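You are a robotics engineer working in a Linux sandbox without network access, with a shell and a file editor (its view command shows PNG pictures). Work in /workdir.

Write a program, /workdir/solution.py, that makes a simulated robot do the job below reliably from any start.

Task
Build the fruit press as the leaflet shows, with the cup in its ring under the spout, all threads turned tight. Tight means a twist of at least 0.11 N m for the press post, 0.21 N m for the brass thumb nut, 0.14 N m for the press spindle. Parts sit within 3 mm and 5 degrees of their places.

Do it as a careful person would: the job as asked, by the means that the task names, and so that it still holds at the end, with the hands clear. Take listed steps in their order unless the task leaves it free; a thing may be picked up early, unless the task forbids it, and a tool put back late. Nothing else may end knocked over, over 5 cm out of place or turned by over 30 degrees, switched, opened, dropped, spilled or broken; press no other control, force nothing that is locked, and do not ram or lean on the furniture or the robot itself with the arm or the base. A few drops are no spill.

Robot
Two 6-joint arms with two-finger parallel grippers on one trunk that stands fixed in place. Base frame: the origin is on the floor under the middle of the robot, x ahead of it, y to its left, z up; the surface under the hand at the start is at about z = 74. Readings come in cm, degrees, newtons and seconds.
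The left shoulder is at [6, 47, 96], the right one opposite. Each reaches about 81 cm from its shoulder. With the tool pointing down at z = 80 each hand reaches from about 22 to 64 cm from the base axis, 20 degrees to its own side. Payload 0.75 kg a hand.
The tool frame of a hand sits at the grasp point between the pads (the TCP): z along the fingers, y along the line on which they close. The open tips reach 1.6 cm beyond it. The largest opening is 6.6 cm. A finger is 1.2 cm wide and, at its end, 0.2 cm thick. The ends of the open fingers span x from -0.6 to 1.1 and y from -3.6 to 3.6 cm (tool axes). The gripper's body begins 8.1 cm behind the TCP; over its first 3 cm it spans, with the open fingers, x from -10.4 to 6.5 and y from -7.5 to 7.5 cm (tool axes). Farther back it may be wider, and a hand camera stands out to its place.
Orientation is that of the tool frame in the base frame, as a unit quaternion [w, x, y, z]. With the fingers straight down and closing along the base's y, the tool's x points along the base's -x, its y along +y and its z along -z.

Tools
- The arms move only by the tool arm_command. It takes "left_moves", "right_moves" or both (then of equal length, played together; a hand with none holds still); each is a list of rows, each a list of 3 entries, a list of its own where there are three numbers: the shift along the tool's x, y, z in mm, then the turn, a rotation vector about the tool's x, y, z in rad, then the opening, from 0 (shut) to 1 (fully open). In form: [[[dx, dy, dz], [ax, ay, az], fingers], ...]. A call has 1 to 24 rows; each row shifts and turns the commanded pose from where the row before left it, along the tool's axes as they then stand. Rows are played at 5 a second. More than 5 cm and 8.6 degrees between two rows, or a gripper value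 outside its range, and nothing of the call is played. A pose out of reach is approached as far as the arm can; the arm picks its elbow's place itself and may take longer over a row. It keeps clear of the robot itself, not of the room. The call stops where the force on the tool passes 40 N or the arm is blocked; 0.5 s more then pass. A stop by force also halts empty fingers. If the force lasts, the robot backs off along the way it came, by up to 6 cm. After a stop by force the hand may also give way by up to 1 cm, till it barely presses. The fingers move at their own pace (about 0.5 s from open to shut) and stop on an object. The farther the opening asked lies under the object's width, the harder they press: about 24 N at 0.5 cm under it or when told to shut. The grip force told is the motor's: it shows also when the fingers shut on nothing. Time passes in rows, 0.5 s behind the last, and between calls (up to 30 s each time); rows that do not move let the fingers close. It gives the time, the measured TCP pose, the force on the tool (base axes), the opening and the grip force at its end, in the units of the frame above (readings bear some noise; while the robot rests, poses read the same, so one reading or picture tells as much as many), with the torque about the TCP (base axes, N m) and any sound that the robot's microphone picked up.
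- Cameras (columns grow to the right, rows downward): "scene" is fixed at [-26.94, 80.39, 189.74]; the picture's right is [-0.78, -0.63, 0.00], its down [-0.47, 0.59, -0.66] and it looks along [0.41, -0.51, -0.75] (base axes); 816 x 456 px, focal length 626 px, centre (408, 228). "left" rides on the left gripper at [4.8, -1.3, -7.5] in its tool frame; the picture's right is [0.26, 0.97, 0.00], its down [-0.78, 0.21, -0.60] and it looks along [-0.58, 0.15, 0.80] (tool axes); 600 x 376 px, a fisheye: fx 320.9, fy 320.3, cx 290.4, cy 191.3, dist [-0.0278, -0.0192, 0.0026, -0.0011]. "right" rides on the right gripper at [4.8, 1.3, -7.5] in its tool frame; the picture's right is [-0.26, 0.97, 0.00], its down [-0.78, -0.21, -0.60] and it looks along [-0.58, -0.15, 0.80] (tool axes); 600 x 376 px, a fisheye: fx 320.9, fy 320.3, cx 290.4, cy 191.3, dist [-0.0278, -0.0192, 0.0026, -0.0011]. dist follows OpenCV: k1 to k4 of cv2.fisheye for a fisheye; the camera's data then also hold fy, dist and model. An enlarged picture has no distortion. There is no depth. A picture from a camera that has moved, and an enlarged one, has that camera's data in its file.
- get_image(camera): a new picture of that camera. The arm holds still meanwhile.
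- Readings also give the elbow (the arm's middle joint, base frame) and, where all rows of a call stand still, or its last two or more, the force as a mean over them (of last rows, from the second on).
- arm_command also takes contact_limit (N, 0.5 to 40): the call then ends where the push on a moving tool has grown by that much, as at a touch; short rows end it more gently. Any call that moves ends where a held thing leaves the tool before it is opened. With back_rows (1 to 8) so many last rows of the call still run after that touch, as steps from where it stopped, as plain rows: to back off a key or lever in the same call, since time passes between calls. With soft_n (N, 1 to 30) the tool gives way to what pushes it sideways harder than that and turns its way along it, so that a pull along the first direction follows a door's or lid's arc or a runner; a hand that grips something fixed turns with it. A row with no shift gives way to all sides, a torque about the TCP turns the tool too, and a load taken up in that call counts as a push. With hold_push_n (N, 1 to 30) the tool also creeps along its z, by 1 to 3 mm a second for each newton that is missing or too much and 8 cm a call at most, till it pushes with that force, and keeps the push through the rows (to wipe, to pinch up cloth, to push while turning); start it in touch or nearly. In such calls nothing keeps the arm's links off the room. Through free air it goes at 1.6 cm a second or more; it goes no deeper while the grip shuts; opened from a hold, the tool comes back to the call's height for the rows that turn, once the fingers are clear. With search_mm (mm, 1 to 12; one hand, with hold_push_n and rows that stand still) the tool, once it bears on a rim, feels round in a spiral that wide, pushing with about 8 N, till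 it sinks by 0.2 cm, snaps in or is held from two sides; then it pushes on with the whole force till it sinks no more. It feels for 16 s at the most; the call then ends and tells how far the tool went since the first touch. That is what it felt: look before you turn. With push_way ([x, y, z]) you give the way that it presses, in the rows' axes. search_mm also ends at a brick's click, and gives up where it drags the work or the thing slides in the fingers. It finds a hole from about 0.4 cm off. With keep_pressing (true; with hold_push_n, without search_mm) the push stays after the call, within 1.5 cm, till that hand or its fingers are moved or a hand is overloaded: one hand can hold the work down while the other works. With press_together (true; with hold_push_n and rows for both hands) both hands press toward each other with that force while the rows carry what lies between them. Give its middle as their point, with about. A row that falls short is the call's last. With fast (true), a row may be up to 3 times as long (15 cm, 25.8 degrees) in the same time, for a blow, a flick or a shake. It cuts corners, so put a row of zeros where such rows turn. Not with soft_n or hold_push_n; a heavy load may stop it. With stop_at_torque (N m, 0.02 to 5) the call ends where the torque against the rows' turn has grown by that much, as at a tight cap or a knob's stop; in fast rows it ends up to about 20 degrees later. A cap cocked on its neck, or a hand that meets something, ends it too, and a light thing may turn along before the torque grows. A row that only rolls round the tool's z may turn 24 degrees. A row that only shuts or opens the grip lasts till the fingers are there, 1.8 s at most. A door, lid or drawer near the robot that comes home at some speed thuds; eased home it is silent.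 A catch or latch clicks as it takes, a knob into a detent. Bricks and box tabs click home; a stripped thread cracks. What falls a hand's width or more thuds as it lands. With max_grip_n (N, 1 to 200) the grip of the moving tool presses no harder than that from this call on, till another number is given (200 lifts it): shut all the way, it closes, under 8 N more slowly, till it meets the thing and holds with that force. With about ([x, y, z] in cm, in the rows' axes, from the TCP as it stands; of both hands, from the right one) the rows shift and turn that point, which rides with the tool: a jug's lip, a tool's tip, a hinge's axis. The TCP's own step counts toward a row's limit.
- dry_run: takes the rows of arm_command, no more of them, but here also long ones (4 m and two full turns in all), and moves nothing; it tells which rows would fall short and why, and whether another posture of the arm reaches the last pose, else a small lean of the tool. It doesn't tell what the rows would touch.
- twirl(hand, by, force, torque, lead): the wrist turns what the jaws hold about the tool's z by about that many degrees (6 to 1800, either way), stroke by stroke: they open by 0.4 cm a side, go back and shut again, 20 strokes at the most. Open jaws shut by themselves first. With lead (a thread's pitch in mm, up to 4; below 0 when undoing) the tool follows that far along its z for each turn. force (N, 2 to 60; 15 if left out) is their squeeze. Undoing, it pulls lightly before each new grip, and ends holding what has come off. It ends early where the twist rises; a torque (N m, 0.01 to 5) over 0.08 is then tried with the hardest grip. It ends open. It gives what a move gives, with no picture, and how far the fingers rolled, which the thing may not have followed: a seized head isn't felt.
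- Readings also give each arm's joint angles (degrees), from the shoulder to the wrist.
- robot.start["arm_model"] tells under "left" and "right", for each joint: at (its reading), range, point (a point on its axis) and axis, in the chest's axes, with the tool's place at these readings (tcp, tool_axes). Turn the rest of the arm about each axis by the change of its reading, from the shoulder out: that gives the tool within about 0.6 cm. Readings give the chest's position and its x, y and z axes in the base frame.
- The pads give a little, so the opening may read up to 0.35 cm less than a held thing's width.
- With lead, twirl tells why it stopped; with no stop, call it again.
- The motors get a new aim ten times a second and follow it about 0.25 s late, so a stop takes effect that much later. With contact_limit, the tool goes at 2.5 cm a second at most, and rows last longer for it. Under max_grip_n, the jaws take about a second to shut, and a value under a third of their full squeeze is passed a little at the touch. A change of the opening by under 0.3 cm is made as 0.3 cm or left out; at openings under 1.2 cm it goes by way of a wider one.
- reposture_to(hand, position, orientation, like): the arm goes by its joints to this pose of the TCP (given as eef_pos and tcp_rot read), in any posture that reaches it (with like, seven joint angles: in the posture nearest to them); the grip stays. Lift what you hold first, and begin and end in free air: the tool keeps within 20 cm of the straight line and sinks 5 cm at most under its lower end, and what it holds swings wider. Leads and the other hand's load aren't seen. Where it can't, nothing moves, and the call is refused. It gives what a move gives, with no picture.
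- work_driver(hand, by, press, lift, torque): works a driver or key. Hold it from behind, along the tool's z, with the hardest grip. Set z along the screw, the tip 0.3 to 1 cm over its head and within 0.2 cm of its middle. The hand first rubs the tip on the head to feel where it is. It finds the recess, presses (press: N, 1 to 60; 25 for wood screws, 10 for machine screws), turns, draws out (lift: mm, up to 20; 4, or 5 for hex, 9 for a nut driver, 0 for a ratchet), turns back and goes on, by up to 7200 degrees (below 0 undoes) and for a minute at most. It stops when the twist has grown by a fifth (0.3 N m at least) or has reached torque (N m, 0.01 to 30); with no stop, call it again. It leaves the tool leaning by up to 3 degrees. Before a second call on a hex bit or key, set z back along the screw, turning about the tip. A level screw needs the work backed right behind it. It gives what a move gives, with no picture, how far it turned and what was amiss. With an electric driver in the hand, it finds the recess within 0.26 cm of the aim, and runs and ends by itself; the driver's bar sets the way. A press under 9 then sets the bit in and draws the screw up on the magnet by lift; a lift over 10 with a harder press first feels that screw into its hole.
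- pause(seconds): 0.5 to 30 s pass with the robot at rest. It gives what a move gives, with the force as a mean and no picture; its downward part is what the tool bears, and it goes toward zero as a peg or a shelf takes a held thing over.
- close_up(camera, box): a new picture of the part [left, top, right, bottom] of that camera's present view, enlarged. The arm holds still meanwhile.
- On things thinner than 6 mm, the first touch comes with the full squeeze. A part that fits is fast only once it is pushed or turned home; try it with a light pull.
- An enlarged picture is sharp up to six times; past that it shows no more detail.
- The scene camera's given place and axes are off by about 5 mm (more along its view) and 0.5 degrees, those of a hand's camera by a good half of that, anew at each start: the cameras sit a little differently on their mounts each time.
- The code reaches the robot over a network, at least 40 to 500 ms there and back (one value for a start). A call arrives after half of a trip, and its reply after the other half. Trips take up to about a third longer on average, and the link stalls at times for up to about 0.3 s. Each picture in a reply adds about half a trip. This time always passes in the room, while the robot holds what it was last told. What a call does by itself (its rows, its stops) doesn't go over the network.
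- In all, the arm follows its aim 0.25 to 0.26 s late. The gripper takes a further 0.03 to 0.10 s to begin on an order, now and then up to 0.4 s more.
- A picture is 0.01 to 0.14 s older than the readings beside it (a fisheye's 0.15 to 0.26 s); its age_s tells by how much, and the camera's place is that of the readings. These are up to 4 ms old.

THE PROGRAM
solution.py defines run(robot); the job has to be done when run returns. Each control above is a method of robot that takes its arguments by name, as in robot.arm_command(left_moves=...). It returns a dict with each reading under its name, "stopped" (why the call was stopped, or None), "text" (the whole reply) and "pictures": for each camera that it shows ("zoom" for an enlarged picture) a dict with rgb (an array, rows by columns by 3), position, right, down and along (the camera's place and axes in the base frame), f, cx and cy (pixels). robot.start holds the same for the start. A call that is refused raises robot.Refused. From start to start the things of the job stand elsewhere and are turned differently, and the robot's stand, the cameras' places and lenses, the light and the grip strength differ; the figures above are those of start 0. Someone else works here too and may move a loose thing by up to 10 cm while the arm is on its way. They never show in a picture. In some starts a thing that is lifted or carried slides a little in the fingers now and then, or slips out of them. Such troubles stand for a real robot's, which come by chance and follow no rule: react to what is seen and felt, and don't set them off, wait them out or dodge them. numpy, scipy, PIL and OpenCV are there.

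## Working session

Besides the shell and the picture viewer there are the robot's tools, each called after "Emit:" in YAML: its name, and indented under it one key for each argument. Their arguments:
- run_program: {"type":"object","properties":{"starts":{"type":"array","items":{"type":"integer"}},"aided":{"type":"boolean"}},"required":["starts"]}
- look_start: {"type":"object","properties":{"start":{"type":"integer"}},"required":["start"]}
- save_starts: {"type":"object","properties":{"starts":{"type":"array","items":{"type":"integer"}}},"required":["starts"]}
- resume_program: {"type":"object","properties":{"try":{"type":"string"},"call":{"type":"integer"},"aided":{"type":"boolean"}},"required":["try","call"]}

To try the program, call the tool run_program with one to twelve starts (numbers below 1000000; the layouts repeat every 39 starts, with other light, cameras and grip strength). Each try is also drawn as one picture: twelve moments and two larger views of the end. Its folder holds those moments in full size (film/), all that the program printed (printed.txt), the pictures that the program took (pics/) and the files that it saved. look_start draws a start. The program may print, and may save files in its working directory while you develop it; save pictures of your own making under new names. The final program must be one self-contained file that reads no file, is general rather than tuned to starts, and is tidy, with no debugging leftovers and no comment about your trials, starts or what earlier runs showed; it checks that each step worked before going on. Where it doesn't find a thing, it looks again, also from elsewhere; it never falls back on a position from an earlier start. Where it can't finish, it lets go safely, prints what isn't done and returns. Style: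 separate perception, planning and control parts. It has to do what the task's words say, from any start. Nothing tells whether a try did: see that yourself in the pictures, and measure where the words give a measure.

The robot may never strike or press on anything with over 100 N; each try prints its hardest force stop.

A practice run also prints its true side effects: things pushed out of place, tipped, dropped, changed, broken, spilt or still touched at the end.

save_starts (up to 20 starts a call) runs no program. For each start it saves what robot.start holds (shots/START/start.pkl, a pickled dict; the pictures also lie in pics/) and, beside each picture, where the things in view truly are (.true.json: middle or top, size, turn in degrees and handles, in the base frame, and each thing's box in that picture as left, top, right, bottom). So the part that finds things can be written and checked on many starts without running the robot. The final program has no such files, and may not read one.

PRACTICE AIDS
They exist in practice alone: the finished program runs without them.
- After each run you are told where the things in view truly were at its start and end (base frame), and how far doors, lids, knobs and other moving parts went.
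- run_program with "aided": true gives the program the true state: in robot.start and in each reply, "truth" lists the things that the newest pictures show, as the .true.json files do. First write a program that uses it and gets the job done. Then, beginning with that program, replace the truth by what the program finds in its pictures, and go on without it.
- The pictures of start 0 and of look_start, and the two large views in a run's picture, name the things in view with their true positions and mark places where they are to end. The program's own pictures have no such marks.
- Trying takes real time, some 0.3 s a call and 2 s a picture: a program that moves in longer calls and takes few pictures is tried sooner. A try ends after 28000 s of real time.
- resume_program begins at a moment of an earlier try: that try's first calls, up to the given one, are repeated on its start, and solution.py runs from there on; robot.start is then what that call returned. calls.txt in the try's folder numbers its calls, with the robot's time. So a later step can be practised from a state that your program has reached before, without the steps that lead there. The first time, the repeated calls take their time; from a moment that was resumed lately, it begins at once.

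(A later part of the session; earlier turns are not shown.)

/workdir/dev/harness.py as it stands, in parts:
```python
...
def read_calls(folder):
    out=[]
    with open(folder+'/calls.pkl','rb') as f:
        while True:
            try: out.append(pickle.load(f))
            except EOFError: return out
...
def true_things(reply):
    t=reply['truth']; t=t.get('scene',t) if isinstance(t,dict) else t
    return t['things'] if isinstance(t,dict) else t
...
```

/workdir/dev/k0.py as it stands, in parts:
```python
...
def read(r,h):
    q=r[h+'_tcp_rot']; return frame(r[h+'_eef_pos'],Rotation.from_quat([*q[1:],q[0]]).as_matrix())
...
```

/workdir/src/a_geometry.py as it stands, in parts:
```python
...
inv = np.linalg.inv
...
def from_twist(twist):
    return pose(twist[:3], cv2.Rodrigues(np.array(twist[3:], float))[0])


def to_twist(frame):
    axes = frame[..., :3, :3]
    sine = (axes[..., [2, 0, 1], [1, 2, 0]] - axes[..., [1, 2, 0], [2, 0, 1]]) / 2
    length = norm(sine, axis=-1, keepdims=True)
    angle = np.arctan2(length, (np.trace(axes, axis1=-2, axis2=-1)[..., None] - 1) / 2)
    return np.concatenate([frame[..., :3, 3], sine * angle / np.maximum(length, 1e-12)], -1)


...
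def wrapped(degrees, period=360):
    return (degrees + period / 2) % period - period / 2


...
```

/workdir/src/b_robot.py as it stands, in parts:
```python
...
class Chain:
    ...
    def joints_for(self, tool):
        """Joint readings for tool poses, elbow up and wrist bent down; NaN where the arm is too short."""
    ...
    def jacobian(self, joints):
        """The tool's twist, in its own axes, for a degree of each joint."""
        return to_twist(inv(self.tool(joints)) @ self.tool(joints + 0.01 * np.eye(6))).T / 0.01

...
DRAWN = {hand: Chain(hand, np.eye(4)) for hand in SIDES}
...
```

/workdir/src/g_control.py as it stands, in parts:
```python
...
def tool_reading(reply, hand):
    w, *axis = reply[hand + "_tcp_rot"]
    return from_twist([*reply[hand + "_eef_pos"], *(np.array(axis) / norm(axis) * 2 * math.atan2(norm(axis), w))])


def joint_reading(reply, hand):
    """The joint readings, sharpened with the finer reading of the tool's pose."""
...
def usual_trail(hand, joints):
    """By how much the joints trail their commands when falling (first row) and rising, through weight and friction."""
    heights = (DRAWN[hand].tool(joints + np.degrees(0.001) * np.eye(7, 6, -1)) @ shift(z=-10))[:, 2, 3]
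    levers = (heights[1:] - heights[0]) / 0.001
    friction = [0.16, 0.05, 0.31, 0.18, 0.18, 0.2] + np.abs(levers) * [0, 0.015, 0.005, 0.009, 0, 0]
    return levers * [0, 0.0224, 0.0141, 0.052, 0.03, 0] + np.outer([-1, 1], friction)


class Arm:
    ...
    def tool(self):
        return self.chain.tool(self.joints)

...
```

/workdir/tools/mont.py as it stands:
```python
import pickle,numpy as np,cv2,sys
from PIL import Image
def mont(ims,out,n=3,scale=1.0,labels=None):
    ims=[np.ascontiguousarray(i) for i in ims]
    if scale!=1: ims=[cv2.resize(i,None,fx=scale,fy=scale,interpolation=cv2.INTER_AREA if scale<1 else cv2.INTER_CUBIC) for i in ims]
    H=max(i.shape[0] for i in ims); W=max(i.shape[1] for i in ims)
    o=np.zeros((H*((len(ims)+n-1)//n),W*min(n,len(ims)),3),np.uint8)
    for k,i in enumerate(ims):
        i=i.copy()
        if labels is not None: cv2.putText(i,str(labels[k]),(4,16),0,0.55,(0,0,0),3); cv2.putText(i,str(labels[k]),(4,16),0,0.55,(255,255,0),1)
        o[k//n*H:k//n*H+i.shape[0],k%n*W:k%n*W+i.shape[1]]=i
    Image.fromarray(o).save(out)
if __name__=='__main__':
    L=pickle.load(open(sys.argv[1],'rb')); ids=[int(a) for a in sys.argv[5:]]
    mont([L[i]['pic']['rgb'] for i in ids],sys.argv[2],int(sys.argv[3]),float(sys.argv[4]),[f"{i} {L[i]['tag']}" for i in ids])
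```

```bash
cd /workdir; for s in 23 26 21; do echo == $s; awk '/pick nut/{f=1} f' runs/031_start$s/notes.txt | grep -v "anchor\|side view\|locate\|_right\|nut . right supp" | cut -c1-170 | head -60; done
```

```text
== 23
[251] pick nut 2 right cost=1.76 width=3.00 at=[-0.09  0.    1.1 ] tilt=59.76
[256] approach 0 off=0.10 miss=[-0.08  0.08 -0.05] force=[0.2 1.7 0.2]
[257] closed nut 2 width=2.90 wanted=3.00 error=[ 0.1  -0.02 -0.07  0.37 -0.21  0.28] grip=33.30
[258] seat left nut cost=0.63 seat=0
[263] measure nut 2 left support=0.56 seen=81 err=[ 0.03 -0.2  -0.06  2.04 -1.4  -0.04]
[264] approach 0 off=0.18 miss=[ 0.12  0.12 -0.05] force=[-1.2 -0.9  3.6]
[265] approach 1 off=0.18 miss=[ 0.15  0.08 -0.26] force=[1.  0.  7.8]
[266] approach 2 off=0.08 miss=[ 0.06 -0.05 -0.13] force=[1.6 1.9 0.6]
[267] pushed goal=-0.50 at=[ 0.09  0.    0.09  0.07 -0.36 -0.01] force=[5.4 7.7 1.4]
[268] pushed goal=-0.70 at=[ 0.1   0.04  0.12  0.36 -0.52  0.09] force=[ 4.4  4.7 -0.9]
[274] measure nut 2 left support=0.74 seen=92 err=[ 0.02  0.05  0.07 -0.08 -0.12 -0.  ]
[274] placed nut 2 off=[ 0.02  0.05  0.07 -0.08 -0.12 -0.  ] at=[ 0.02 10.85 20.6 ] yaw=0.00
[274] sweep left tilt=0 span=325.00
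[282] stroke turned=0.00 width=2.83 twist=0.06 off=[-0.04 -0.06  0.06] true=([46.0, 15.8, 95.2], 88.0, 0)
[288] stroke turned=325.00 width=2.87 twist=0.09 off=[ 0.04 -0.06 -0.01] true=([46.0, 15.8, 95.1], 123.0, 0)
[294] stroke turned=650.00 width=2.90 twist=0.05 off=[-0.03 -0.05 -0.12] true=([46.0, 15.8, 95.0], 158.0, 0)
[300] stroke turned=975.00 width=2.89 twist=-0.00 off=[ 0.   -0.05 -0.08] true=([46.0, 15.8, 94.9], -165.0, 0)
[306] stroke turned=1300.00 width=2.83 twist=0.06 off=[ 0.01 -0.03 -0.11] true=([46.0, 15.8, 94.8], -126.0, 0)
[312] stroke turned=1625.00 width=2.83 twist=0.03 off=[ 0.04 -0.06 -0.11] true=([46.0, 15.8, 94.7], -92.0, 0)
[318] stroke turned=1950.00 width=2.87 twist=0.02 off=[ 0.01 -0.07 -0.05] true=([46.0, 15.8, 94.6], -57.0, 0)
[324] stroke turned=2275.00 width=0.00 twist=-0.02 off=[-0.88  1.89 -0.3 ] true=([46.0, 15.8, 94.6], -24.0, 0)
[328] proof twist=0.18 trail=-1.69
[329] proof twist=-0.04 trail=0.02
[330] proof twist=0.04 trail=-0.13
[331] proof twist=0.01 trail=-0.38
[332] proof twist=-0.03 trail=-0.10
[333] proof twist=0.00 trail=-0.34
[334] proof twist=0.01 trail=-0.59
[335] proof twist=0.03 trail=-0.29
[336] proof twist=0.00 trail=-0.40
[337] proof twist=-0.01 trail=-0.06
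[344] measure nut 2 left support=0.90 seen=89 err=[-0.   -0.    0.   -0.04  0.09  0.  ]
[344] placed nut 2 off=[-0.   -0.    0.   -0.04  0.09  0.  ] at=[-0.   10.8  19.72] yaw=-0.00
[344] pick nut 1 right cost=0.31 width=3.00 at=[-0.03  0.    1.15] tilt=14.85
[349] approach 0 off=0.26 miss=[ 0.06  0.25 -0.06] force=[0.5 0.  1.1]
[350] approach 1 off=0.10 miss=[ 0.    0.1  -0.01] force=[0.7 0.9 1.8]
[351] closed nut 1 width=2.86 wanted=3.00 error=[ 0.09  0.02 -0.01 -0.21  0.06 -0.01] grip=33.60
[352] seat right nut cost=0.04 seat=0
[357] measure nut 1 left support=0.46 seen=49 err=[-0.21 -0.04  0.13 -0.89  1.49  0.01]
[358] approach 0 off=0.30 miss=[ 0.3  -0.02  0.05] force=[0.7 0.5 0.2]
[359] approach 1 off=0.21 miss=[-0.13  0.15  0.1 ] force=[ 0.1 -0.5  0.6]
[360] approach 2 off=0.25 miss=[ 0.15 -0.19 -0.06] force=[-2.4 -2.3  0.3]
[361] approach 3 off=0.25 miss=[-0.18  0.17  0.15] force=[-0.1  0.3  0.7]
[362] approach 4 off=0.20 miss=[ 0.13 -0.14  0.06] force=[1.2 1.2 0.1]
[363] approach 5 off=0.44 miss=[-0.35  0.24 -0.04] force=[0.7 0.1 1. ]
[364] pushed goal=-0.50 at=[-0.26  0.27  0.21  0.33 -0.19  0.44] force=[-3.3 -1.9  9.6]
[368] measure nut 1 left support=0.59 seen=52 err=[ 0.08  0.04 -0.05 -0.18  0.41 -0.  ]
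[369] approach 0 off=0.21 miss=[ 0.16  0.12 -0.05] force=[0.5 0.9 0.7]
[370] approach 1 off=0.10 miss=[-0.1   0.01  0.01] force=[1.5 1.8 1. ]
[371] pushed goal=-0.50 at=[-0.07  0.04 -0.09  0.01 -0.15  0.14] force=[0.6 1.7 4.1]
[372] pushed goal=-0.70 at=[-0.06  0.04 -0.09  0.4  -0.36  0.49] force=[0.4 2.  2.3]
[378] measure nut 1 left support=0.52 seen=84 err=[-0.04 -0.01  0.04 -0.2   0.44  0.  ]
[378] placed nut 1 off=[-0.04 -0.01  0.04 -0.2   0.44  0.  ] at=[ -0.04 -10.81  20.57] yaw=-0.00
[378] sweep right tilt=30 span=155.00
[382] stroke turned=0.00 width=2.90 twist=-0.04 off=[0.03 0.02 0.06] true=([46.0, 15.8, 94.6], -102.0, 0)
[386] stroke turned=155.00 width=2.90 twist=-0.03 off=[-0.04  0.02  0.06] true=([46.0, 15.8, 94.6], -102.0, 0)
[390] stroke turned=310.00 width=2.83 twist=-0.00 off=[-0.09  0.02 -0.05] true=([46.0, 15.8, 94.6], -102.0, 0)
[394] stroke turned=465.00 width=2.83 twist=0.01 off=[-0.05 -0.   -0.02] true=([46.0, 15.8, 94.6], -102.0, 0)
[398] stroke turned=620.00 width=2.83 twist=-0.07 off=[-0.22  0.04 -0.04] true=([46.0, 15.8, 94.6], -102.0, 0)
[402] stroke turned=775.00 width=2.87 twist=0.03 off=[-0.1   0.01 -0.06] true=([46.0, 15.8, 94.6], -102.0, 0)
== 26
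[292] pick nut 2 left cost=3.96 width=3.00 at=[-0.09  0.    1.1 ] tilt=59.98
[297] approach 0 off=0.23 miss=[-0.22 -0.09  0.08] force=[-1.9  1.9  3.3]
[298] approach 1 off=0.07 miss=[-0.07  0.13  0.15] force=[-1.1  2.   2.9]
[299] closed nut 2 width=2.86 wanted=3.00 error=[-0.06  0.03 -0.2  -0.05 -0.12  0.08] grip=33.20
[300] seat left nut cost=0.60 seat=0
[303] measure nut 2 left support=0.66 seen=63 err=[-0.16  0.01  0.    0.42 -0.91 -0.  ]
[304] approach 0 off=0.16 miss=[ 0.09  0.12 -0.1 ] force=[-0.3  0.8 -0.1]
[305] approach 1 off=0.26 miss=[ 0.05 -0.25  0.29] force=[0.  0.3 1.1]
[306] approach 2 off=0.04 miss=[0.03 0.   0.4 ] force=[ 1.  -0.9  0.4]
[307] pushed goal=-0.50 at=[ 0.09  0.03 -0.01 -0.24 -0.45  0.1 ] force=[-1.   0.5  1.5]
[308] pushed goal=-0.70 at=[ 0.1   0.03 -0.01 -0.16 -0.63 -0.01] force=[-1.4  1.   4.5]
[315] measure nut 2 left support=0.81 seen=100 err=[-0.11 -0.02  0.02 -0.01 -0.01  0.  ]
[315] placed nut 2 off=[-0.11 -0.02  0.02 -0.01 -0.01  0.  ] at=[-0.11 10.78 20.55] yaw=0.00
[315] sweep left tilt=0 span=325.00
[323] stroke turned=0.00 width=2.90 twist=0.05 off=[-0.11 -0.02  0.01] true=([51.0, 20.8, 95.2], -12.0, 0)
[329] stroke turned=325.00 width=2.83 twist=0.07 off=[-0.1  -0.03 -0.13] true=([51.0, 20.8, 95.1], 28.0, 0)
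[335] stroke turned=650.00 width=2.83 twist=0.03 off=[-0.04 -0.01 -0.14] true=([51.0, 20.8, 95.0], 63.0, 0)
[341] stroke turned=975.00 width=2.86 twist=0.04 off=[-0.13 -0.   -0.15] true=([51.0, 20.8, 94.9], 97.0, 0)
[347] stroke turned=1300.00 width=2.90 twist=0.06 off=[-0.05 -0.03 -0.14] true=([51.0, 20.8, 94.7], 132.0, 0)
[353] stroke turned=1625.00 width=2.90 twist=0.01 off=[-0.09 -0.01 -0.15] true=([51.0, 20.8, 94.6], 168.0, 0)
[359] stroke turned=1950.00 width=2.83 twist=0.16 off=[-0.06 -0.04 -0.21] true=([51.0, 20.8, 94.6], -60.0, 0)
[363] stroke turned=2275.00 width=0.00 twist=-0.01 off=[ 0.73 -2.54 -0.2 ] true=([51.0, 20.8, 94.6], -60.0, 0)
== 21
[238] pick nut 1 right cost=3.92 width=3.00 at=[-0.09  0.    1.09] tilt=64.98
[243] approach 0 off=0.14 miss=[0.08 0.05 0.1 ] force=[-1.2  0.   1.6]
[244] closed nut 1 width=2.86 wanted=3.00 error=[-0.11 -0.07  0.02  0.15 -0.43 -0.03] grip=26.90
[245] seat left nut cost=2.98 seat=0
[250] measure nut 1 left support=0.51 seen=72 err=[-0.03  0.03  0.03 -0.07  0.87  0.  ]
[251] approach 0 off=0.05 miss=[-0.04 -0.03 -0.08] force=[ 0.6 -0.6  0.4]
[252] pushed goal=-0.50 at=[ 0.07  0.03  0.03  0.47 -0.44 -0.04] force=[-6.2 -5.9  8. ]
[253] pushed goal=-0.70 at=[ 0.04  0.02  0.03  0.7  -0.47 -0.04] force=[-4.  -5.1  5.8]
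[259] measure nut 1 left support=0.75 seen=96 err=[ 0.05  0.04 -0.   -0.06 -0.08 -0.  ]
[259] placed nut 1 off=[ 0.05  0.04 -0.   -0.06 -0.08 -0.  ] at=[ 0.05 10.84 20.53] yaw=0.00
[259] sweep left tilt=0 span=325.00
[266] stroke turned=0.00 width=2.90 twist=0.02 off=[ 0.15 -0.05 -0.37] true=([44.0, -17.6, 77.5], -88.0, 0)
[272] stroke turned=325.00 width=2.83 twist=0.04 off=[ 0.11 -0.04 -0.68] true=([44.0, -17.6, 77.5], -88.0, 0)
[278] stroke turned=650.00 width=2.83 twist=0.03 off=[ 0.16 -0.03 -0.68] true=([44.0, -17.6, 77.5], -88.0, 0)
[282] stroke turned=975.00 width=0.00 twist=0.01 off=[ 0.31 -0.01 -1.06] true=([44.0, -17.6, 77.5], -88.0, 0)
```

```bash
cd /workdir; export OMP_NUM_THREADS=1 OPENBLAS_NUM_THREADS=1; cat > dev/t36.py <<'E'
exec(open('/workdir/dev/lib.py').read())
folder,hand,a,b,name=sys.argv[1],sys.argv[2],int(sys.argv[3]),int(sys.argv[4]),sys.argv[5]
C=read_calls(folder); sent=None
for i,(n,kw,e) in enumerate(C):
    if n=='reposture_to' and kw['hand']==hand: sent=tool_reading({hand+'_tcp_rot':kw['orientation'],hand+'_eef_pos':kw['position']},hand); q=joint_reading(e,hand)
    if n=='arm_command' and hand+'_moves' in kw and sent is not None:
        c0=DRAWN[hand].joints_for(sent)
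        for r in kw[hand+'_moves']: sent=sent@from_twist(np.r_[np.array(r[0])/10,r[1]])
        c=DRAWN[hand].joints_for(sent); q2=joint_reading(e,hand); T=DRAWN[hand].tool(q2)
        o=[(o['centre'][2],o['yaw'],o['tilt']) for o in true_things(e) if name in o['name']]
        if a<=i+1<=b: print(i+1,len(kw[hand+'_moves']),'q',q2.round(1),'trail',wrapped(c-q2),'tcp',T[:3,3],'w',e[hand+'_gripper_width'],'F',np.array(e[hand+'_wrist_force']).round(),'T',e[hand+'_ft_torque'][2],o[:1],'STOP' if e.get('stopped') else '')
        if e.get('stopped'): sent=tool_reading(e,hand)
        q=q2
E
python dev/t36.py runs/031_start21 left 260 283 nut; python dev/t36.py runs/031_start23 left 312 331 nut;  python dev/t36.py runs/031_start26 left 355 364 nut
```

```text
262 19 q [ 34.   42.7  37.2   2.3  99.5 160.7] trail [ 0.01 -1.38  2.11 -0.25 -2.02  0.09] tcp [50.74 15.89 99.31] w 4.01 F [-6.  4. -2.] T 0.01 [(77.5, -88.0, 0)] 
263 5 q [ 34.   41.7  43.1   2.2  94.7 160.9] trail [-0.29 -2.94  2.33 -0.2  -1.74 -0.15] tcp [50.77 15.91 97.15] w 4.01 F [ 7. -5.  2.] T 0.01 [(77.5, -88.0, 0)] 
264 17 q [33.9 43.4 40.1  2.2 96.5 52.6] trail [-0.01 -1.29  1.68 -0.18 -2.39 -0.68] tcp [51.04 15.85 97.15] w 2.92 F [-10.   8.  -0.] T 0.07 [(77.5, -88.0, 0)] 
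265 16 q [ 34.2  43.2  40.5   2.   96.2 -55.3] trail [ 0.16 -2.9   2.3   0.06 -2.21 -0.65] tcp [50.89 15.66 97.11] w 2.9 F [-2.  2. -7.] T 0.05 [(77.5, -88.0, 0)] 
266 16 q [  34.    41.9   42.9    2.2   95.  -163.9] trail [-0.13 -3.21  2.92  0.16 -2.4  -0.61] tcp [50.71 15.91 97.1 ] w 2.9 F [ 9. -6. -1.] T 0.02 [(77.5, -88.0, 0)] 
267 17 q [ 34.4  43.2  40.    2.4  96.  -56.5] trail [-0.29 -1.23  2.15 -0.05 -2.1   0.01] tcp [50.9  15.28 97.38] w 3.99 F [-4.  3. -1.] T -0.02 [(77.5, -88.0, 0)] 
268 16 q [33.9 43.5 39.6  2.1 96.5 51.9] trail [-0.35 -3.12  3.15 -0.06 -2.5  -0.12] tcp [51.18 15.77 97.3 ] w 3.99 F [ 3. -3. -1.] T 0.06 [(77.5, -88.0, 0)] 
269 16 q [ 34.1  41.2  43.5   2.3  94.5 160.7] trail [-0.08 -2.48  2.17  0.03 -1.83  0.06] tcp [50.62 15.85 97.4 ] w 3.99 F [ 8. -5.  1.] T -0.03 [(77.5, -88.0, 0)] 
270 17 q [33.9 43.4 39.6  2.  96.8 52.3] trail [-0.01 -1.45  2.6  -0.02 -2.98 -0.63] tcp [51.14 15.87 97.35] w 2.83 F [-6.  4.  0.] T 0.03 [(77.5, -88.0, 0)] 
271 16 q [ 34.2  43.2  40.1   2.2  96.5 -55.4] trail [ 0.18 -2.96  3.15  0.12 -2.81 -0.64] tcp [50.89 15.58 97.33] w 2.83 F [0. 0. 1.] T 0.01 [(77.5, -88.0, 0)] 
272 16 q [  34.    41.4   43.3    2.3   94.7 -164. ] trail [-0.11 -2.77  2.79  0.01 -2.38 -0.54] tcp [50.67 15.91 97.3 ] w 2.83 F [ 2. -2.  0.] T 0.04 [(77.5, -88.0, 0)] 
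273 17 q [ 34.4  43.   40.3   2.1  95.7 -56.6] trail [-0.29 -1.17  2.24 -0.06 -2.1   0.15] tcp [51.   15.36 97.37] w 4.03 F [-4.  2.  0.] T -0.02 [(77.5, -88.0, 0)] 
274 16 q [34.  43.3 40.   2.5 96.  52. ] trail [-0.44 -3.03  3.15 -0.1  -2.36 -0.19] tcp [51.11 15.57 97.23] w 4.03 F [ 8. -6.  2.] T -0.02 [(77.5, -88.0, 0)] 
275 16 q [ 34.   41.7  42.9   2.1  94.8 160.7] trail [-0.05 -2.96  3.14 -0.05 -2.5  -0.02] tcp [50.76 15.92 97.28] w 4.03 F [ 4. -3.  0.] T -0.01 [(77.5, -88.0, 0)] 
276 17 q [33.8 43.3 40.   2.4 96.6 52.4] trail [ 0.06 -1.41  2.54 -0.12 -3.16 -0.63] tcp [51.04 15.85 97.23] w 2.83 F [-10.   7.  -1.] T 0.06 [(77.5, -88.0, 0)] 
277 16 q [ 34.2  43.3  40.2   2.   96.4 -55. ] trail [ 0.13 -3.11  3.38  0.07 -3.1  -1.04] tcp [50.9  15.63 97.19] w 2.83 F [-2.  2. -0.] T 0.02 [(77.5, -88.0, 0)] 
278 16 q [  34.    41.4   43.5    2.3   94.4 -163.9] trail [-0.15 -2.85  2.95  0.05 -2.42 -0.6 ] tcp [50.71 15.89 97.19] w 2.83 F [ 4. -3. -0.] T 0.03 [(77.5, -88.0, 0)] 
279 17 q [ 34.4  43.3  40.2   2.4  95.5 -56.6] trail [-0.35 -1.51  2.72 -0.03 -2.28  0.13] tcp [51.   15.2  97.16] w 4.03 F [ 2. -2.  1.] T 0.05 [(77.5, -88.0, 0)] 
280 16 q [33.8 43.2 40.   2.2 96.1 51.7] trail [-0.29 -2.99  3.49 -0.14 -2.75  0.14] tcp [51.23 15.8  97.33] w 4.03 F [ 8. -5.  2.] T -0.01 [(77.5, -88.0, 0)] 
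281 16 q [ 34.1  41.5  43.2   2.1  94.7 160.8] trail [-0.09 -2.85  3.27 -0.03 -2.69 -0.02] tcp [50.72 15.9  97.34] w 4.03 F [ 3. -1. -1.] T -0.03 [(77.5, -88.0, 0)] 
282 17 q [ 33.9  41.4  43.1   2.4  94.3 150. ] trail [ -0.12   0.42  -0.18  -0.05  -1.18 -98.2 ] tcp [50.85 15.82 97.46] w 0.0 F [-1.  1. -1.] T 0.01 [(77.5, -88.0, 0)] STOP
312 16 q [  40.4   31.1   64.1   -5.5   83.9 -162.8] trail [-0.11 -1.85  0.01  0.1  -0.17 -0.77] tcp [45.95 15.49 95.99] w 2.83 F [ 5. -4.  0.] T 0.03 [(94.7, -92.0, 0)] 
313 17 q [ 40.7  32.2  62.1  -5.4  84.9 -55.1] trail [-0.31 -0.36 -0.61  0.   -0.26 -0.18] tcp [46.05 14.95 96.06] w 4.04 F [-3.  3. -2.] T 0.0 [(94.7, -92.0, 0)] 
314 16 q [40.2 32.4 62.1 -5.5 84.8 52.9] trail [-0.33 -2.07  0.16 -0.08 -0.3  -0.22] tcp [46.42 15.33 95.86] w 4.04 F [ 6. -5. -0.] T 0.01 [(94.7, -92.0, 0)] 
315 16 q [ 40.3  31.3  63.9  -5.6  84.  161.4] trail [-0.1  -2.04  0.23  0.03 -0.31  0.  ] tcp [46.05 15.55 95.93] w 4.04 F [ 2. -1. -1.] T 0.02 [(94.7, -92.0, 0)] 
316 17 q [40.  32.4 62.1 -5.2 85.  53.2] trail [ 0.07 -0.54 -0.53 -0.16 -0.46 -0.65] tcp [46.4  15.46 95.88] w 2.87 F [-5.  4. -0.] T 0.01 [(94.6, 160.0, 0)] 
317 16 q [ 40.6  32.5  62.   -5.7  85.1 -54.2] trail [-0.02 -2.11  0.38  0.1  -0.73 -0.94] tcp [46.19 15.12 95.86] w 2.87 F [ 3. -2.  1.] T 0.06 [(94.6, 51.0, 0)] 
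318 16 q [  40.4   31.2   64.3   -5.4   83.7 -162.7] trail [-0.09 -1.9  -0.02  0.04 -0.22 -0.82] tcp [45.93 15.52 95.81] w 2.87 F [ 4. -3.  0.] T 0.02 [(94.6, -57.0, 0)] 
319 17 q [ 40.7  32.4  62.   -5.6  84.7 -55.4] trail [-0.28 -0.57 -0.3  -0.02 -0.32  0.07] tcp [46.2  14.97 95.91] w 3.96 F [-4.  3. -1.] T -0.05 [(94.6, -57.0, 0)] 
320 16 q [40.  32.3 62.3 -5.2 84.5 52.4] trail [-0.12 -1.94  0.12 -0.2  -0.27  0.33] tcp [46.46 15.4  95.83] w 3.96 F [ 5. -4.  1.] T 0.0 [(94.6, -57.0, 0)] 
321 16 q [ 40.3  31.2  64.2  -5.5  83.8 161.5] trail [-0.1  -1.93  0.07 -0.09 -0.23 -0.04] tcp [45.98 15.56 95.82] w 3.96 F [ 4. -4.  1.] T -0.01 [(94.6, -57.0, 0)] 
322 17 q [39.9 32.4 62.3 -5.4 84.6 55.1] trail [ 0.15 -0.51 -0.5  -0.17 -0.28 -2.47] tcp [46.55 15.54 95.82] w 2.83 F [-2.  1.  1.] T 0.36 [(94.6, -115.0, 0)] 
323 16 q [ 40.7  32.6  61.9  -5.4  84.8 -53.4] trail [-0.13 -2.16  0.58 -0.23 -0.58 -1.7 ] tcp [46.15 14.88 95.85] w 2.89 F [ 2. -2. -0.] T 0.2 [(94.6, -116.0, 0)] 
324 16 q [  42.5   30.8   64.6   -4.8   83.9 -158.3] trail [-2.28 -1.45 -0.3  -0.83 -0.42 -5.24] tcp [44.42 13.97 96.01] w 0.0 F [ 3. -3.  0.] T -0.02 [(94.6, -24.0, 0)] STOP
325 18 q [ 40.5  31.3  62.3  -5.7  84.8 -57.3] trail [-0.11  0.53 -0.48  0.07 -0.4  -0.25] tcp [46.22 15.18 96.77] w 4.0 F [-4.  4. -2.] T -0.01 [(94.6, -96.0, 0)] 
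326 17 q [40.  31.6 61.9 -5.5 84.9 51.9] trail [-0.13 -1.17  0.52  0.1  -0.65 -0.28] tcp [46.53 15.46 96.71] w 4.0 F [ 3. -3. -1.] T -0.01 [(94.6, -96.0, 0)] 
327 17 q [ 40.2  30.2  64.2  -5.4  83.7 161.7] trail [ 0.03 -0.91  0.14  0.02 -0.23 -0.18] tcp [46.06 15.61 96.71] w 4.0 F [ 5. -4.  0.] T -0.03 [(94.6, -96.0, 0)] 
328 5 q [ 40.2  30.2  64.2  -5.5  83.8 157.9] trail [ 0.    0.61  0.11  0.08 -0.22 -1.69] tcp [46.02 15.65 96.72] w 2.83 F [ 1. -1.  3.] T 0.18 [(94.6, -102.0, 0)] 
329 5 q [ 40.4  30.3  63.8  -5.5  84.2 152.3] trail [-0.16  0.54 -0.2   0.13 -0.57 -1.11] tcp [45.98 15.52 96.87] w 0.0 F [-2.  1. -1.] T -0.04 [(94.6, -102.0, 0)] STOP
330 5 q [ 40.2  30.3  63.8  -5.5  83.8 146.3] trail [-0.21  0.53  0.38 -0.01 -0.22 -0.13] tcp [46.19 15.55 96.84] w 0.0 F [-1.  1.  4.] T 0.04 [(94.6, -102.0, 0)] 
331 4 q [ 40.2  30.3  63.8  -5.5  83.7 141.5] trail [-0.21  0.56  0.37 -0.01 -0.08 -0.38] tcp [46.21 15.56 96.84] w 0.0 F [-1.  2.  4.] T 0.01 [(94.6, -102.0, 0)] 
355 16 q [31.  37.7 52.6 -3.4 91.9 52.1] trail [-0.18 -0.99 -1.39 -0.17  0.42  0.25] tcp [51.48 21.09 96.02] w 4.0 F [ 5. -3.  0.] T 0.0 [(94.6, 168.0, 0)] 
356 16 q [ 31.   36.   55.4  -3.2  90.8 160.8] trail [ 0.04 -0.68 -1.85 -0.36  0.57  0.24] tcp [50.91 21.28 96.08] w 4.0 F [ 6. -4.  0.] T -0.02 [(94.6, 168.0, 0)] 
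357 17 q [30.7 37.5 52.8 -3.5 91.4 52.5] trail [ 0.29  0.58 -2.01 -0.13  0.96 -0.64] tcp [51.74 21.29 96.05] w 2.83 F [ 3. -1.  0.] T 0.06 [(94.6, 65.0, 0)] 
358 16 q [ 31.3  37.6  52.8  -2.9  91.4 -55.3] trail [ 0.16 -0.86 -1.49 -0.31  0.75 -0.62] tcp [51.3  20.63 95.98] w 2.83 F [12. -6.  0.] T 0.09 [(94.6, -43.0, 0)] 
359 16 q [  31.1   36.3   55.1   -3.3   90.7 -163. ] trail [ 0.02 -0.89 -1.4  -0.31  0.43 -1.48] tcp [51.   21.18 95.99] w 2.83 F [ 6. -4.  1.] T 0.16 [(94.6, -60.0, 0)] 
360 17 q [ 31.4  37.6  53.   -3.3  91.6 -56.5] trail [-0.12  0.5  -2.01 -0.29  0.5   0.34] tcp [51.21 20.73 95.87] w 4.03 F [-3.  1. -1.] T 0.0 [(94.6, -60.0, 0)] 
361 16 q [30.9 37.7 53.  -3.3 91.9 52.1] trail [-0.11 -0.91 -1.64 -0.26  0.21  0.01] tcp [51.38 21.21 95.84] w 4.03 F [ 0.  2. -2.] T 0.01 [(94.6, -60.0, 0)] 
362 16 q [ 31.   36.3  55.3  -3.4  90.8 160.7] trail [ 0.06 -0.88 -1.68 -0.22  0.36  0.24] tcp [50.95 21.33 95.87] w 4.03 F [ 1.  0. -1.] T -0.02 [(94.6, -60.0, 0)] 
363 17 q [28.6 36.5 54.7 -4.1 90.6 85.1] trail [  2.35   1.65  -3.85   0.55   1.59 -33.21] tcp [52.38 23.36 95.98] w 0.0 F [ 1. -0. -0.] T -0.01 [(94.6, -60.0, 0)] STOP
```

```bash
cd /workdir; awk '/pick nut 1/{f=1} f' runs/031_start23/notes.txt | grep "stroke\|proof" | cut -c1-110 | tail -12; python dev/t36.py runs/031_start23 right 424 438 nut;  grep -h "proof" runs/031_start2[16]/notes.txt | awk '{printf "%s ",$3} END{print ""}'; grep -h "stroke" runs/031_start21/notes.txt | cut -c1-150 | head -16
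```

```text
[394] stroke turned=465.00 width=2.83 twist=0.01 off=[-0.05 -0.   -0.02] true=([46.0, 15.8, 94.6], -102.0, 0)
[398] stroke turned=620.00 width=2.83 twist=-0.07 off=[-0.22  0.04 -0.04] true=([46.0, 15.8, 94.6], -102.0, 0)
[402] stroke turned=775.00 width=2.87 twist=0.03 off=[-0.1   0.01 -0.06] true=([46.0, 15.8, 94.6], -102.0, 0)
[406] stroke turned=930.00 width=2.90 twist=-0.05 off=[-0.14  0.02  0.01] true=([46.0, 15.8, 94.6], -102.0, 0)
[410] stroke turned=1085.00 width=2.89 twist=-0.03 off=[-0.16  0.02  0.08] true=([46.0, 15.8, 94.6], -102.0, 0
[414] stroke turned=1240.00 width=2.83 twist=-0.05 off=[-0.16  0.01  0.05] true=([46.0, 15.8, 94.6], -102.0, 0
[418] stroke turned=1395.00 width=2.83 twist=0.04 off=[-0.19  0.01  0.04] true=([46.0, 15.8, 94.6], -102.0, 0)
[422] stroke turned=1550.00 width=2.86 twist=-0.00 off=[-0.12  0.02  0.02] true=([46.0, 15.8, 94.6], -102.0, 0
[426] stroke turned=1705.00 width=2.89 twist=-0.05 off=[-0.07  0.02 -0.06] true=([46.0, 15.8, 94.6], -102.0, 0
[430] stroke turned=1860.00 width=2.90 twist=0.03 off=[-0.21  0.   -0.06] true=([46.0, 15.8, 94.6], -102.0, 0)
[434] stroke turned=2015.00 width=2.90 twist=0.17 off=[-0.18  0.02  0.07] true=([46.0, 15.8, 94.6], -102.0, 0)
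[437] stroke turned=2170.00 width=2.51 twist=-0.08 off=[-0.34  1.05 -0.01] true=([46.0, 15.8, 94.6], -102.0, 0
424 13 q [ 36.9  48.   39.   27.2  90.9 -86.9] trail [-0.8  -0.78 -0.31  0.39  0.45 -0.84] tcp [45.99 -5.51 95.48] w 3.96 F [-6. -4. -2.] T -0.03 [(94.6, -102.0, 0)] 
425 14 q [47.2 24.9 79.4 -2.6 44.7 -0.2] trail [-0.36 -2.47  0.58  0.19 -0.16 -0.99] tcp [45.52 -5.31 96.18] w 2.89 F [4. 4. 0.] T 0.0 [(94.6, -102.0, 0)] 
426 13 q [ 57.5  47.4  40.2 -33.   89.9  86.5] trail [-0.22 -1.67  1.42 -0.43 -0.92 -0.  ] tcp [45.68 -4.88 96.43] w 2.89 F [-5. -8. -1.] T 0.04 [(94.6, -102.0, 0)] 
427 14 q [47.2 25.  79.4 -2.7 44.4 -0.3] trail [-0.85 -2.59  0.67  0.29 -0.08 -0.71] tcp [45.54 -5.24 96.12] w 3.98 F [ 4.  4. -1.] T 0.0 [(94.6, -102.0, 0)] 
428 13 q [ 37.1  48.3  38.3  27.2  91.  -86.8] trail [-0.93 -1.1   0.46  0.35  0.17 -1.02] tcp [45.99 -5.35 95.52] w 3.98 F [-6. -4. -1.] T -0.07 [(94.6, -102.0, 0)] 
429 14 q [47.1 25.  79.2 -2.4 44.6 -0.6] trail [-0.31 -2.59  0.92  0.03 -0.2  -0.64] tcp [45.61 -5.23 96.22] w 2.9 F [ 6.  5. -1.] T -0.01 [(94.6, -102.0, 0)] 
430 13 q [ 57.5  47.2  40.5 -33.2  89.7  86.2] trail [-0.15 -1.57  1.34 -0.25 -0.8   0.35] tcp [45.78 -4.95 96.45] w 2.9 F [-4. -8.  0.] T 0.08 [(94.6, -102.0, 0)] 
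431 14 q [47.2 25.1 79.4 -2.9 44.5 -0.2] trail [-0.89 -2.64  0.8   0.48 -0.28 -0.96] tcp [45.56 -5.27 96.07] w 4.0 F [ 2.  3. -1.] T 0.04 [(94.6, -102.0, 0)] 
432 13 q [ 37.   47.9  39.4  27.2  90.5 -87.1] trail [-0.89 -0.75 -0.38  0.35  0.62 -0.79] tcp [45.96 -5.45 95.36] w 4.0 F [-6. -4. -2.] T -0.04 [(94.6, -102.0, 0)] 
433 14 q [47.  25.1 79.2 -2.2 44.7 -1. ] trail [-0.25 -2.67  0.97 -0.23 -0.39 -0.25] tcp [45.58 -5.26 96.08] w 2.89 F [ 4.  4. -0.] T 0.05 [(94.6, -102.0, 0)] 
434 13 q [ 57.4  47.3  40.7 -33.2  89.5  85.3] trail [-0.1  -1.67  1.3  -0.27 -0.7   1.35] tcp [45.82 -4.96 96.27] w 2.9 F [-4. -8.  0.] T 0.25 [(94.6, -102.0, 0)] 
435 14 q [47.4 25.  79.7 -3.5 44.2  0.4] trail [-1.05 -2.53  0.57  1.1  -0.06 -1.57] tcp [45.53 -5.3  96.01] w 4.0 F [ 4.  4. -1.] T 0.0 [(94.6, -102.0, 0)] 
436 13 q [ 36.9  48.4  38.5  27.3  91.  -87.3] trail [-0.82 -1.29  0.59  0.31  0.05 -0.73] tcp [46.07 -5.46 95.29] w 4.0 F [-6. -4. -2.] T -0.04 [(94.6, -102.0, 0)] 
437 14 q [ 45.3  26.6  77.7   6.1  43.  -18. ] trail [ 1.48 -4.11  2.51 -8.39  1.16 16.54] tcp [46.22 -4.3  95.98] w 2.51 F [ 5.  4. -6.] T -0.23 [(94.6, -102.0, 0)] STOP
twist=0.08 twist=0.12 twist=0.19 twist=0.13 twist=0.09 twist=0.10 twist=0.18 twist=0.17 twist=0.13 twist=0.07 twist=0.08 twist=0.08 twist=0.08 twist=0.08 twist=0.12 twist=0.09 twist=0.06 twist=0.08 twist=-0.00 twist=0.05 twist=0.13 twist=0.11 twist=0.24 twist=0.21 twist=0.16 twist=0.09 twist=0.16 twist=0.24 twist=0.17 twist=0.12 twist=0.06 twist=-0.06 twist=0.04 twist=0.14 twist=0.09 twist=0.11 twist=0.03 twist=-0.01 twist=0.07 twist=0.06 
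[89] stroke turned=0.00 width=1.72 twist=0.03 off=[-0.1  -0.03  0.16] true=([51.0, 15.8, 88.3], 5.0, 0)
[95] stroke turned=325.00 width=1.72 twist=-0.02 off=[ 0.   -0.03 -0.18] true=([51.0, 15.8, 88.2], 39.0, 0)
[101] stroke turned=650.00 width=1.72 twist=-0.01 off=[ 0.04 -0.02 -0.22] true=([51.0, 15.8, 88.1], 77.0, 0)
[107] stroke turned=975.00 width=1.72 twist=0.06 off=[-0.14 -0.01 -0.36] true=([51.0, 15.8, 88.0], 113.0, 0)
[113] stroke turned=1300.00 width=1.72 twist=0.12 off=[ 0.07 -0.03 -0.4 ] true=([51.0, 15.8, 87.9], -30.0, 0)
[157] stroke turned=0.00 width=1.72 twist=-0.09 off=[ 0.33 -0.04  0.31] true=([51.0, 15.8, 87.9], -30.0, 0)
[161] stroke turned=140.00 width=1.72 twist=-0.05 off=[ 0.12 -0.04 -0.03] true=([51.0, 15.8, 87.9], -30.0, 0)
[165] stroke turned=280.00 width=1.72 twist=-0.08 off=[ 0.06 -0.03 -0.04] true=([51.0, 15.8, 87.9], -30.0, 0)
[169] stroke turned=420.00 width=1.72 twist=0.01 off=[ 0.07 -0.04 -0.02] true=([51.0, 15.8, 87.9], -30.0, 0)
[173] stroke turned=560.00 width=1.72 twist=0.07 off=[ 0.15 -0.02 -0.01] true=([51.0, 15.8, 87.9], -30.0, 0)
[177] stroke turned=700.00 width=1.72 twist=-0.04 off=[ 0.13 -0.01 -0.05] true=([51.0, 15.8, 87.9], -30.0, 0)
[181] stroke turned=840.00 width=1.72 twist=-0.03 off=[ 0.1  -0.04 -0.02] true=([51.0, 15.8, 87.9], -30.0, 0)
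[185] stroke turned=980.00 width=1.72 twist=0.00 off=[ 0.06 -0.03 -0.03] true=([51.0, 15.8, 87.9], -30.0, 0)
[189] stroke turned=1120.00 width=1.72 twist=-0.02 off=[ 0.09 -0.02  0.03] true=([51.0, 15.8, 87.9], -30.0, 0)
[193] stroke turned=1260.00 width=1.72 twist=-0.07 off=[ 0.04 -0.01  0.04] true=([51.0, 15.8, 87.9], -30.0, 0)
[197] stroke turned=1400.00 width=1.72 twist=0.08 off=[-0.16 -0.03  0.04] true=([51.0, 15.8, 87.9], -30.0, 0)
```

```bash
cd /workdir; export OMP_NUM_THREADS=1 OPENBLAS_NUM_THREADS=1; cat > dev/t37.py <<'E'
exec(open('/workdir/dev/lib.py').read())
import matplotlib
E
cat > dev/t37.py <<'E'
exec(open('/workdir/dev/lib.py').read())
# drift of the dead-reckoned command: compare cmd-q with what the force reading implies
folder,hand=sys.argv[1],sys.argv[2]
C=read_calls(folder); sent=None; out=[]
for i,(n,kw,e) in enumerate(C):
    if n=='reposture_to' and kw['hand']==hand: sent=tool_reading({hand+'_tcp_rot':kw['orientation'],hand+'_eef_pos':kw['position']},hand); print(i+1,'resync')
    if n=='arm_command' and hand+'_moves' in kw and sent is not None:
        qs=[]
        for r in kw[hand+'_moves']: sent=sent@from_twist(np.r_[np.array(r[0])/10,r[1]]); qs.append(DRAWN[hand].joints_for(sent))
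        q=joint_reading(e,hand); mid=DRAWN[hand].tool(q+usual_trail(hand,q).mean(0)); D=sent@inv(mid)
        out.append((i+1,*(sent[:3,3]-mid[:3,3]),*np.degrees(to_twist(D)[3:]),np.nanmin(np.array(qs)[:,2]),np.nanmin(np.array(qs)[:,4]),np.isnan(qs).any(),len(qs)))
        if e.get('stopped'): sent=tool_reading(e,hand)
out=np.array(out,float)
for k in range(0,len(out),8):
    b=out[k:k+8]; print(int(b[0,0]),int(b[-1,0]),np.median(b[:,1:7],0),'minq2 %.0f minq4 %.0f nan %d rows %d'%(b[:,7].min(),b[:,8].min(),b[:,9].sum(),b[:,10].sum()))
E
python dev/t37.py runs/031_start21 left; python dev/t37.py runs/031_start26 left
```

```text
2 resync
5 18 [ 0.    0.05 -0.45 -0.02  0.13 -0.07] minq2 26 minq4 45 nan 0 rows 131
20 55 [ 0.06 -0.06 -0.65  0.12  0.34 -0.02] minq2 49 minq4 41 nan 0 rows 82
56 65 [ 0.03  0.25 -0.43  0.14  0.06  0.12] minq2 58 minq4 37 nan 0 rows 33
67 76 [-0.06  0.11 -0.91  0.54  0.24 -0.04] minq2 42 minq4 37 nan 0 rows 42
77 86 [-0.04  0.06 -0.21  0.1   0.2   0.01] minq2 48 minq4 40 nan 0 rows 46
87 94 [-0.05 -0.    0.52 -0.4  -0.64 -0.05] minq2 49 minq4 86 nan 0 rows 131
95 102 [ 0.02  0.12  0.41 -0.51 -0.71 -0.06] minq2 49 minq4 85 nan 0 rows 131
103 110 [-0.01  0.1   0.18 -0.39 -0.62  0.03] minq2 49 minq4 85 nan 0 rows 130
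111 118 [-0.04  0.16  0.05 -0.31 -0.68 -0.27] minq2 50 minq4 84 nan 0 rows 107
119 126 [-0.09  0.04 -0.06 -0.22 -0.74 -1.22] minq2 52 minq4 85 nan 0 rows 40
127 262 [ 0.03  0.12 -1.17  0.23  0.18 -0.03] minq2 37 minq4 79 nan 0 rows 80
263 270 [ 0.    0.17 -0.11 -0.25 -0.57 -0.09] minq2 39 minq4 93 nan 0 rows 120
271 278 [-0.1   0.19 -0.22 -0.36 -0.58 -0.35] minq2 41 minq4 92 nan 0 rows 130
279 282 [ 0.06  0.28 -0.88  0.08 -0.55  0.37] minq2 42 minq4 92 nan 0 rows 66
2 resync
5 17 [-0.02 -0.05 -0.38  0.21  0.07 -0.01] minq2 29 minq4 12 nan 0 rows 129
19 57 [-0.08  0.02 -0.15 -0.06  0.15  0.05] minq2 89 minq4 20 nan 0 rows 97
58 68 [-0.14 -0.02 -0.85  0.41  0.71 -0.07] minq2 44 minq4 52 nan 0 rows 53
69 76 [-0.24  0.   -0.39  0.21  0.32  0.  ] minq2 62 minq4 60 nan 0 rows 27
82 90 [ 0.05 -0.02 -0.81  0.65  0.22 -0.03] minq2 45 minq4 41 nan 0 rows 85
91 100 [-0.06  0.04 -0.6   0.21  0.63  0.14] minq2 46 minq4 47 nan 0 rows 87
101 114 [ 0.05 -0.02 -0.07  0.06 -0.05  0.06] minq2 56 minq4 82 nan 0 rows 53
115 122 [-0.05 -0.02  0.65 -0.21 -0.49 -0.07] minq2 57 minq4 85 nan 0 rows 130
123 130 [ 0.04  0.01  0.56 -0.01 -0.29  0.15] minq2 57 minq4 84 nan 0 rows 131
131 138 [ 0.07 -0.06  0.58 -0.06 -0.4  -0.09] minq2 57 minq4 84 nan 0 rows 131
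139 146 [ 0.13 -0.16  0.05  0.13 -0.19 -1.18] minq2 57 minq4 84 nan 0 rows 96
147 154 [ 0.11 -0.22 -0.55  0.42  0.2  -1.28] minq2 59 minq4 84 nan 0 rows 36
155 269 [ 0.18 -0.23 -0.75  0.46 -0.07  0.25] minq2 28 minq4 81 nan 0 rows 66
270 285 [ 0.12 -0.24 -0.45  0.02  0.37  0.15] minq2 55 minq4 64 nan 0 rows 53
286 296 [ 0.03 -0.   -0.43  0.49  0.15 -0.01] minq2 59 minq4 11 nan 0 rows 62
297 306 [ 0.14  0.04 -1.05  0.62  0.25  0.24] minq2 51 minq4 10 nan 0 rows 53
307 319 [ 0.03 -0.13 -0.27  0.28  0.13 -0.  ] minq2 48 minq4 39 nan 0 rows 48
320 327 [ 0.11 -0.14 -0.07  0.2  -0.23 -0.08] minq2 49 minq4 92 nan 0 rows 119
328 335 [ 0.14 -0.04  0.39  0.04 -0.47 -0.29] minq2 49 minq4 92 nan 0 rows 130
336 343 [ 0.19 -0.01  0.36  0.06 -0.37  0.23] minq2 50 minq4 92 nan 0 rows 131
344 351 [ 0.18 -0.08  0.34  0.09 -0.4  -0.06] minq2 50 minq4 91 nan 0 rows 131
352 359 [ 0.22 -0.06  0.27  0.18 -0.32 -0.56] minq2 50 minq4 91 nan 0 rows 130
360 363 [ 0.34 -0.09 -0.16  0.17 -0.16  0.17] minq2 50 minq4 91 nan 0 rows 66
```

```bash
cd /workdir; export OMP_NUM_THREADS=1 OPENBLAS_NUM_THREADS=1; cat > dev/t38.py <<'E'
exec(open('/workdir/dev/lib.py').read())
folder,hand=sys.argv[1],sys.argv[2]
C=read_calls(folder); sent=None; R=[]
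for i,(n,kw,e) in enumerate(C):
    if n=='reposture_to' and kw['hand']==hand: sent=tool_reading({hand+'_tcp_rot':kw['orientation'],hand+'_eef_pos':kw['position']},hand)
    if n=='arm_command' and hand+'_moves' in kw and sent is not None:
        for r in kw[hand+'_moves']: sent=sent@from_twist(np.r_[np.array(r[0])/10,r[1]])
        if e.get('stopped'): break
        q=joint_reading(e,hand); T=DRAWN[hand].tool(q); J=DRAWN[hand].jacobian(q)*57.3
        w=np.r_[T[:3,:3].T@e[hand+'_wrist_force']/100,T[:3,:3].T@e[hand+'_ft_torque']]
        d=wrapped(DRAWN[hand].joints_for(sent)-q)
        if np.isfinite(d).all(): R.append((i+1,J.T@w,d-usual_trail(hand,q).mean(0),J/57.3,T))
n=np.array([r[0] for r in R]); tau=np.array([r[1] for r in R]); d=np.array([r[2] for r in R])
K=[]
for j in range(6):
    dt,dd=np.diff(tau[:,j]),np.diff(d[:,j]); k=dt@dd/(dd@dd); K.append(k); print(j,'K %.3f resid %.3f corr %.2f'%(k,(dt-k*dd).std(),np.corrcoef(dt,dd)[0,1]))
res=d-tau/np.array(K)
out=np.array([np.r_[r[4][:3,:3]@(r[3]@x)[:3],np.degrees(r[4][:3,:3]@(r[3]@x)[3:])] for r,x in zip(R,res)])
for k in range(0,len(out),8): print(n[k],np.median(res[k:k+8],0),np.median(out[k:k+8],0))
E
python dev/t38.py runs/031_start21 left;  python dev/t38.py runs/031_start26 left | head -40
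```

```text
0 K -0.187 resid 0.432 corr -0.09
1 K -0.314 resid 1.384 corr -0.27
2 K -1.933 resid 1.442 corr -0.61
3 K -0.097 resid 0.173 corr -0.12
4 K -0.797 resid 1.577 corr -0.19
5 K -0.046 resid 0.039 corr -0.48
5 [ 0.43  0.38  0.24 -0.27  0.19 -0.06] [-0.16 -0.45 -0.35  0.3   0.78 -0.37]
20 [ 0.02  1.6  -0.23 -0.69  0.86 -0.29] [-0.6   0.11 -1.99  1.03  1.78 -0.19]
56 [-1.39  0.2   0.23  0.29 -0.45 -0.22] [ 1.29  0.96 -0.3  -0.1  -0.61  0.99]
67 [ 0.13  1.41  0.5  -0.52 -0.12  0.74] [ 0.25  0.07 -1.81  0.6   1.   -0.07]
77 [ 0.57  1.28  0.2   0.19 -0.26  0.18] [-0.59 -0.18 -1.29  0.61  0.47 -0.16]
87 [-0.12  1.85  0.77 -0.38 -1.92  0.02] [-0.23  0.51 -2.27  1.19  3.07  0.16]
95 [-0.39 -2.07  0.74 -0.2  -2.62  0.09] [ 1.08  0.19  1.6  -1.9  -2.84  0.38]
103 [-0.8  -1.98  1.04 -0.22 -2.55 -0.09] [ 0.71  0.63  1.41 -1.13 -2.41  1.04]
111 [-0.13 -1.9   1.2   0.2  -2.95  0.82] [ 0.48 -0.47  1.35 -1.21 -3.26  0.91]
119 [-0.51 -2.78  1.53  0.25 -2.59  1.52] [ 0.49  0.2   1.57 -1.98 -2.66  3.27]
127 [ 0.19 -0.23  2.92  0.33 -1.32 -0.92] [-0.09  0.02 -1.09  0.48  0.63  0.04]
263 [-0.94 -0.33  3.11 -0.62 -2.62  0.07] [ 0.52  0.79 -1.3  -0.03  1.55  0.99]
271 [ 0.06 -2.01  3.05  0.11 -2.99 -0.25] [ 0.1  -0.07  0.09 -0.82 -1.97  0.14]
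279 [-1.48 -2.52  2.87 -0.44 -3.36 -0.02] [ 1.54  0.84  1.01 -1.21 -2.4   1.8 ]
0 K -0.446 resid 0.489 corr -0.17
1 K -0.405 resid 1.270 corr -0.30
2 K -1.297 resid 1.204 corr -0.53
3 K -0.047 resid 0.230 corr -0.10
4 K -0.398 resid 1.043 corr -0.12
5 K -0.026 resid 0.045 corr -0.36
5 [ 0.22  0.32  0.01 -0.56  0.19  0.41] [ 0.13 -0.16 -0.2  -0.29  0.49 -0.06]
19 [ 0.22  0.53 -0.08 -1.27 -0.13 -0.06] [ 0.12 -0.08 -0.16  1.27  0.44  0.08]
58 [-0.04  1.45  0.42 -0.39 -0.48  0.25] [ 0.28  0.62 -1.72  2.05  0.4   0.14]
69 [ 0.17 -0.13  0.05 -0.29 -0.11 -0.43] [ 0.32 -0.07  0.13 -1.51 -0.72 -0.72]
82 [-0.83  1.76  0.27  0.14  2.16 -0.29] [ 0.43  1.25 -2.9   5.06  1.48  0.83]
91 [ 0.17  1.15  0.07 -1.3  -0.13  0.41] [-0.07 -0.16 -1.41  1.6   0.72  0.51]
101 [ 0.08  0.44 -0.55  3.69  0.18  0.44] [ 0.1  -1.32 -0.26 -2.69  0.47  0.39]
115 [-0.14 -0.13 -0.55 -1.9  -1.55  0.72] [ 0.96  0.03  0.46 -0.66 -3.29  0.67]
123 [-0.11 -0.44 -0.82 -0.69 -2.02  0.19] [ 0.95  0.07  0.85 -0.16 -3.18  0.47]
131 [ 0.43  0.55 -0.76  2.42 -1.67  0.27] [-0.11 -1.72 -0.36 -2.69 -1.3  -0.4 ]
139 [ 0.46  0.56 -1.14  2.5  -0.72  3.61] [ 0.1  -1.14  0.19 -2.89 -0.38  3.79]
147 [-0.02  1.31  0.4   0.47  2.45  4.97] [-1.01  0.3  -1.27  0.97  3.35  5.26]
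155 [ 0.44  1.44 -1.18  0.75  0.44 -0.18] [-0.01 -0.54 -1.2   0.19  1.5  -0.42]
270 [ 0.29  2.27 -0.01 -6.18 -0.33 -0.1 ] [-0.15  0.73 -3.2   4.63  0.13 -1.92]
286 [-0.45  0.01 -0.71  1.39 -0.51  0.52] [ 1.08  0.22  0.41 -1.67 -0.46  1.19]
297 [-0.11  0.21 -0.36  0.6   0.13 -1.84] [ 0.24 -0.29  0.35 -0.16 -1.68 -0.48]
307 [ 0.06  1.06 -0.33 -1.18  0.14  0.53] [-0.05 -0.17 -0.21 -0.29 -0.41 -1.24]
320 [ 0.26  1.22 -0.73 -0.29 -0.57  1.28] [ 0.17 -0.46 -0.71  0.13  0.47  0.81]
328 [-0.3  -0.22 -1.31 -2.62 -2.43  1.47] [ 1.38  0.31  0.78 -0.33 -4.93  1.36]
336 [-0.48  0.22 -1.12 -0.99 -1.6  -0.32] [ 0.66  0.37  0.46  0.66 -2.89  0.24]
344 [-0.16 -0.07 -1.23  0.4  -1.55  0.38] [-0.18 -0.17  0.61 -0.93 -1.33  0.27]
352 [-0.19  0.58 -2.09 -0.45 -2.01  0.37] [ 1.12 -0.13  0.6  -1.07 -3.02  0.87]
360 [-0.53  2.52 -1.   -2.41  0.25  0.26] [ 1.16  0.84 -1.85  1.95 -0.79  0.11]
```

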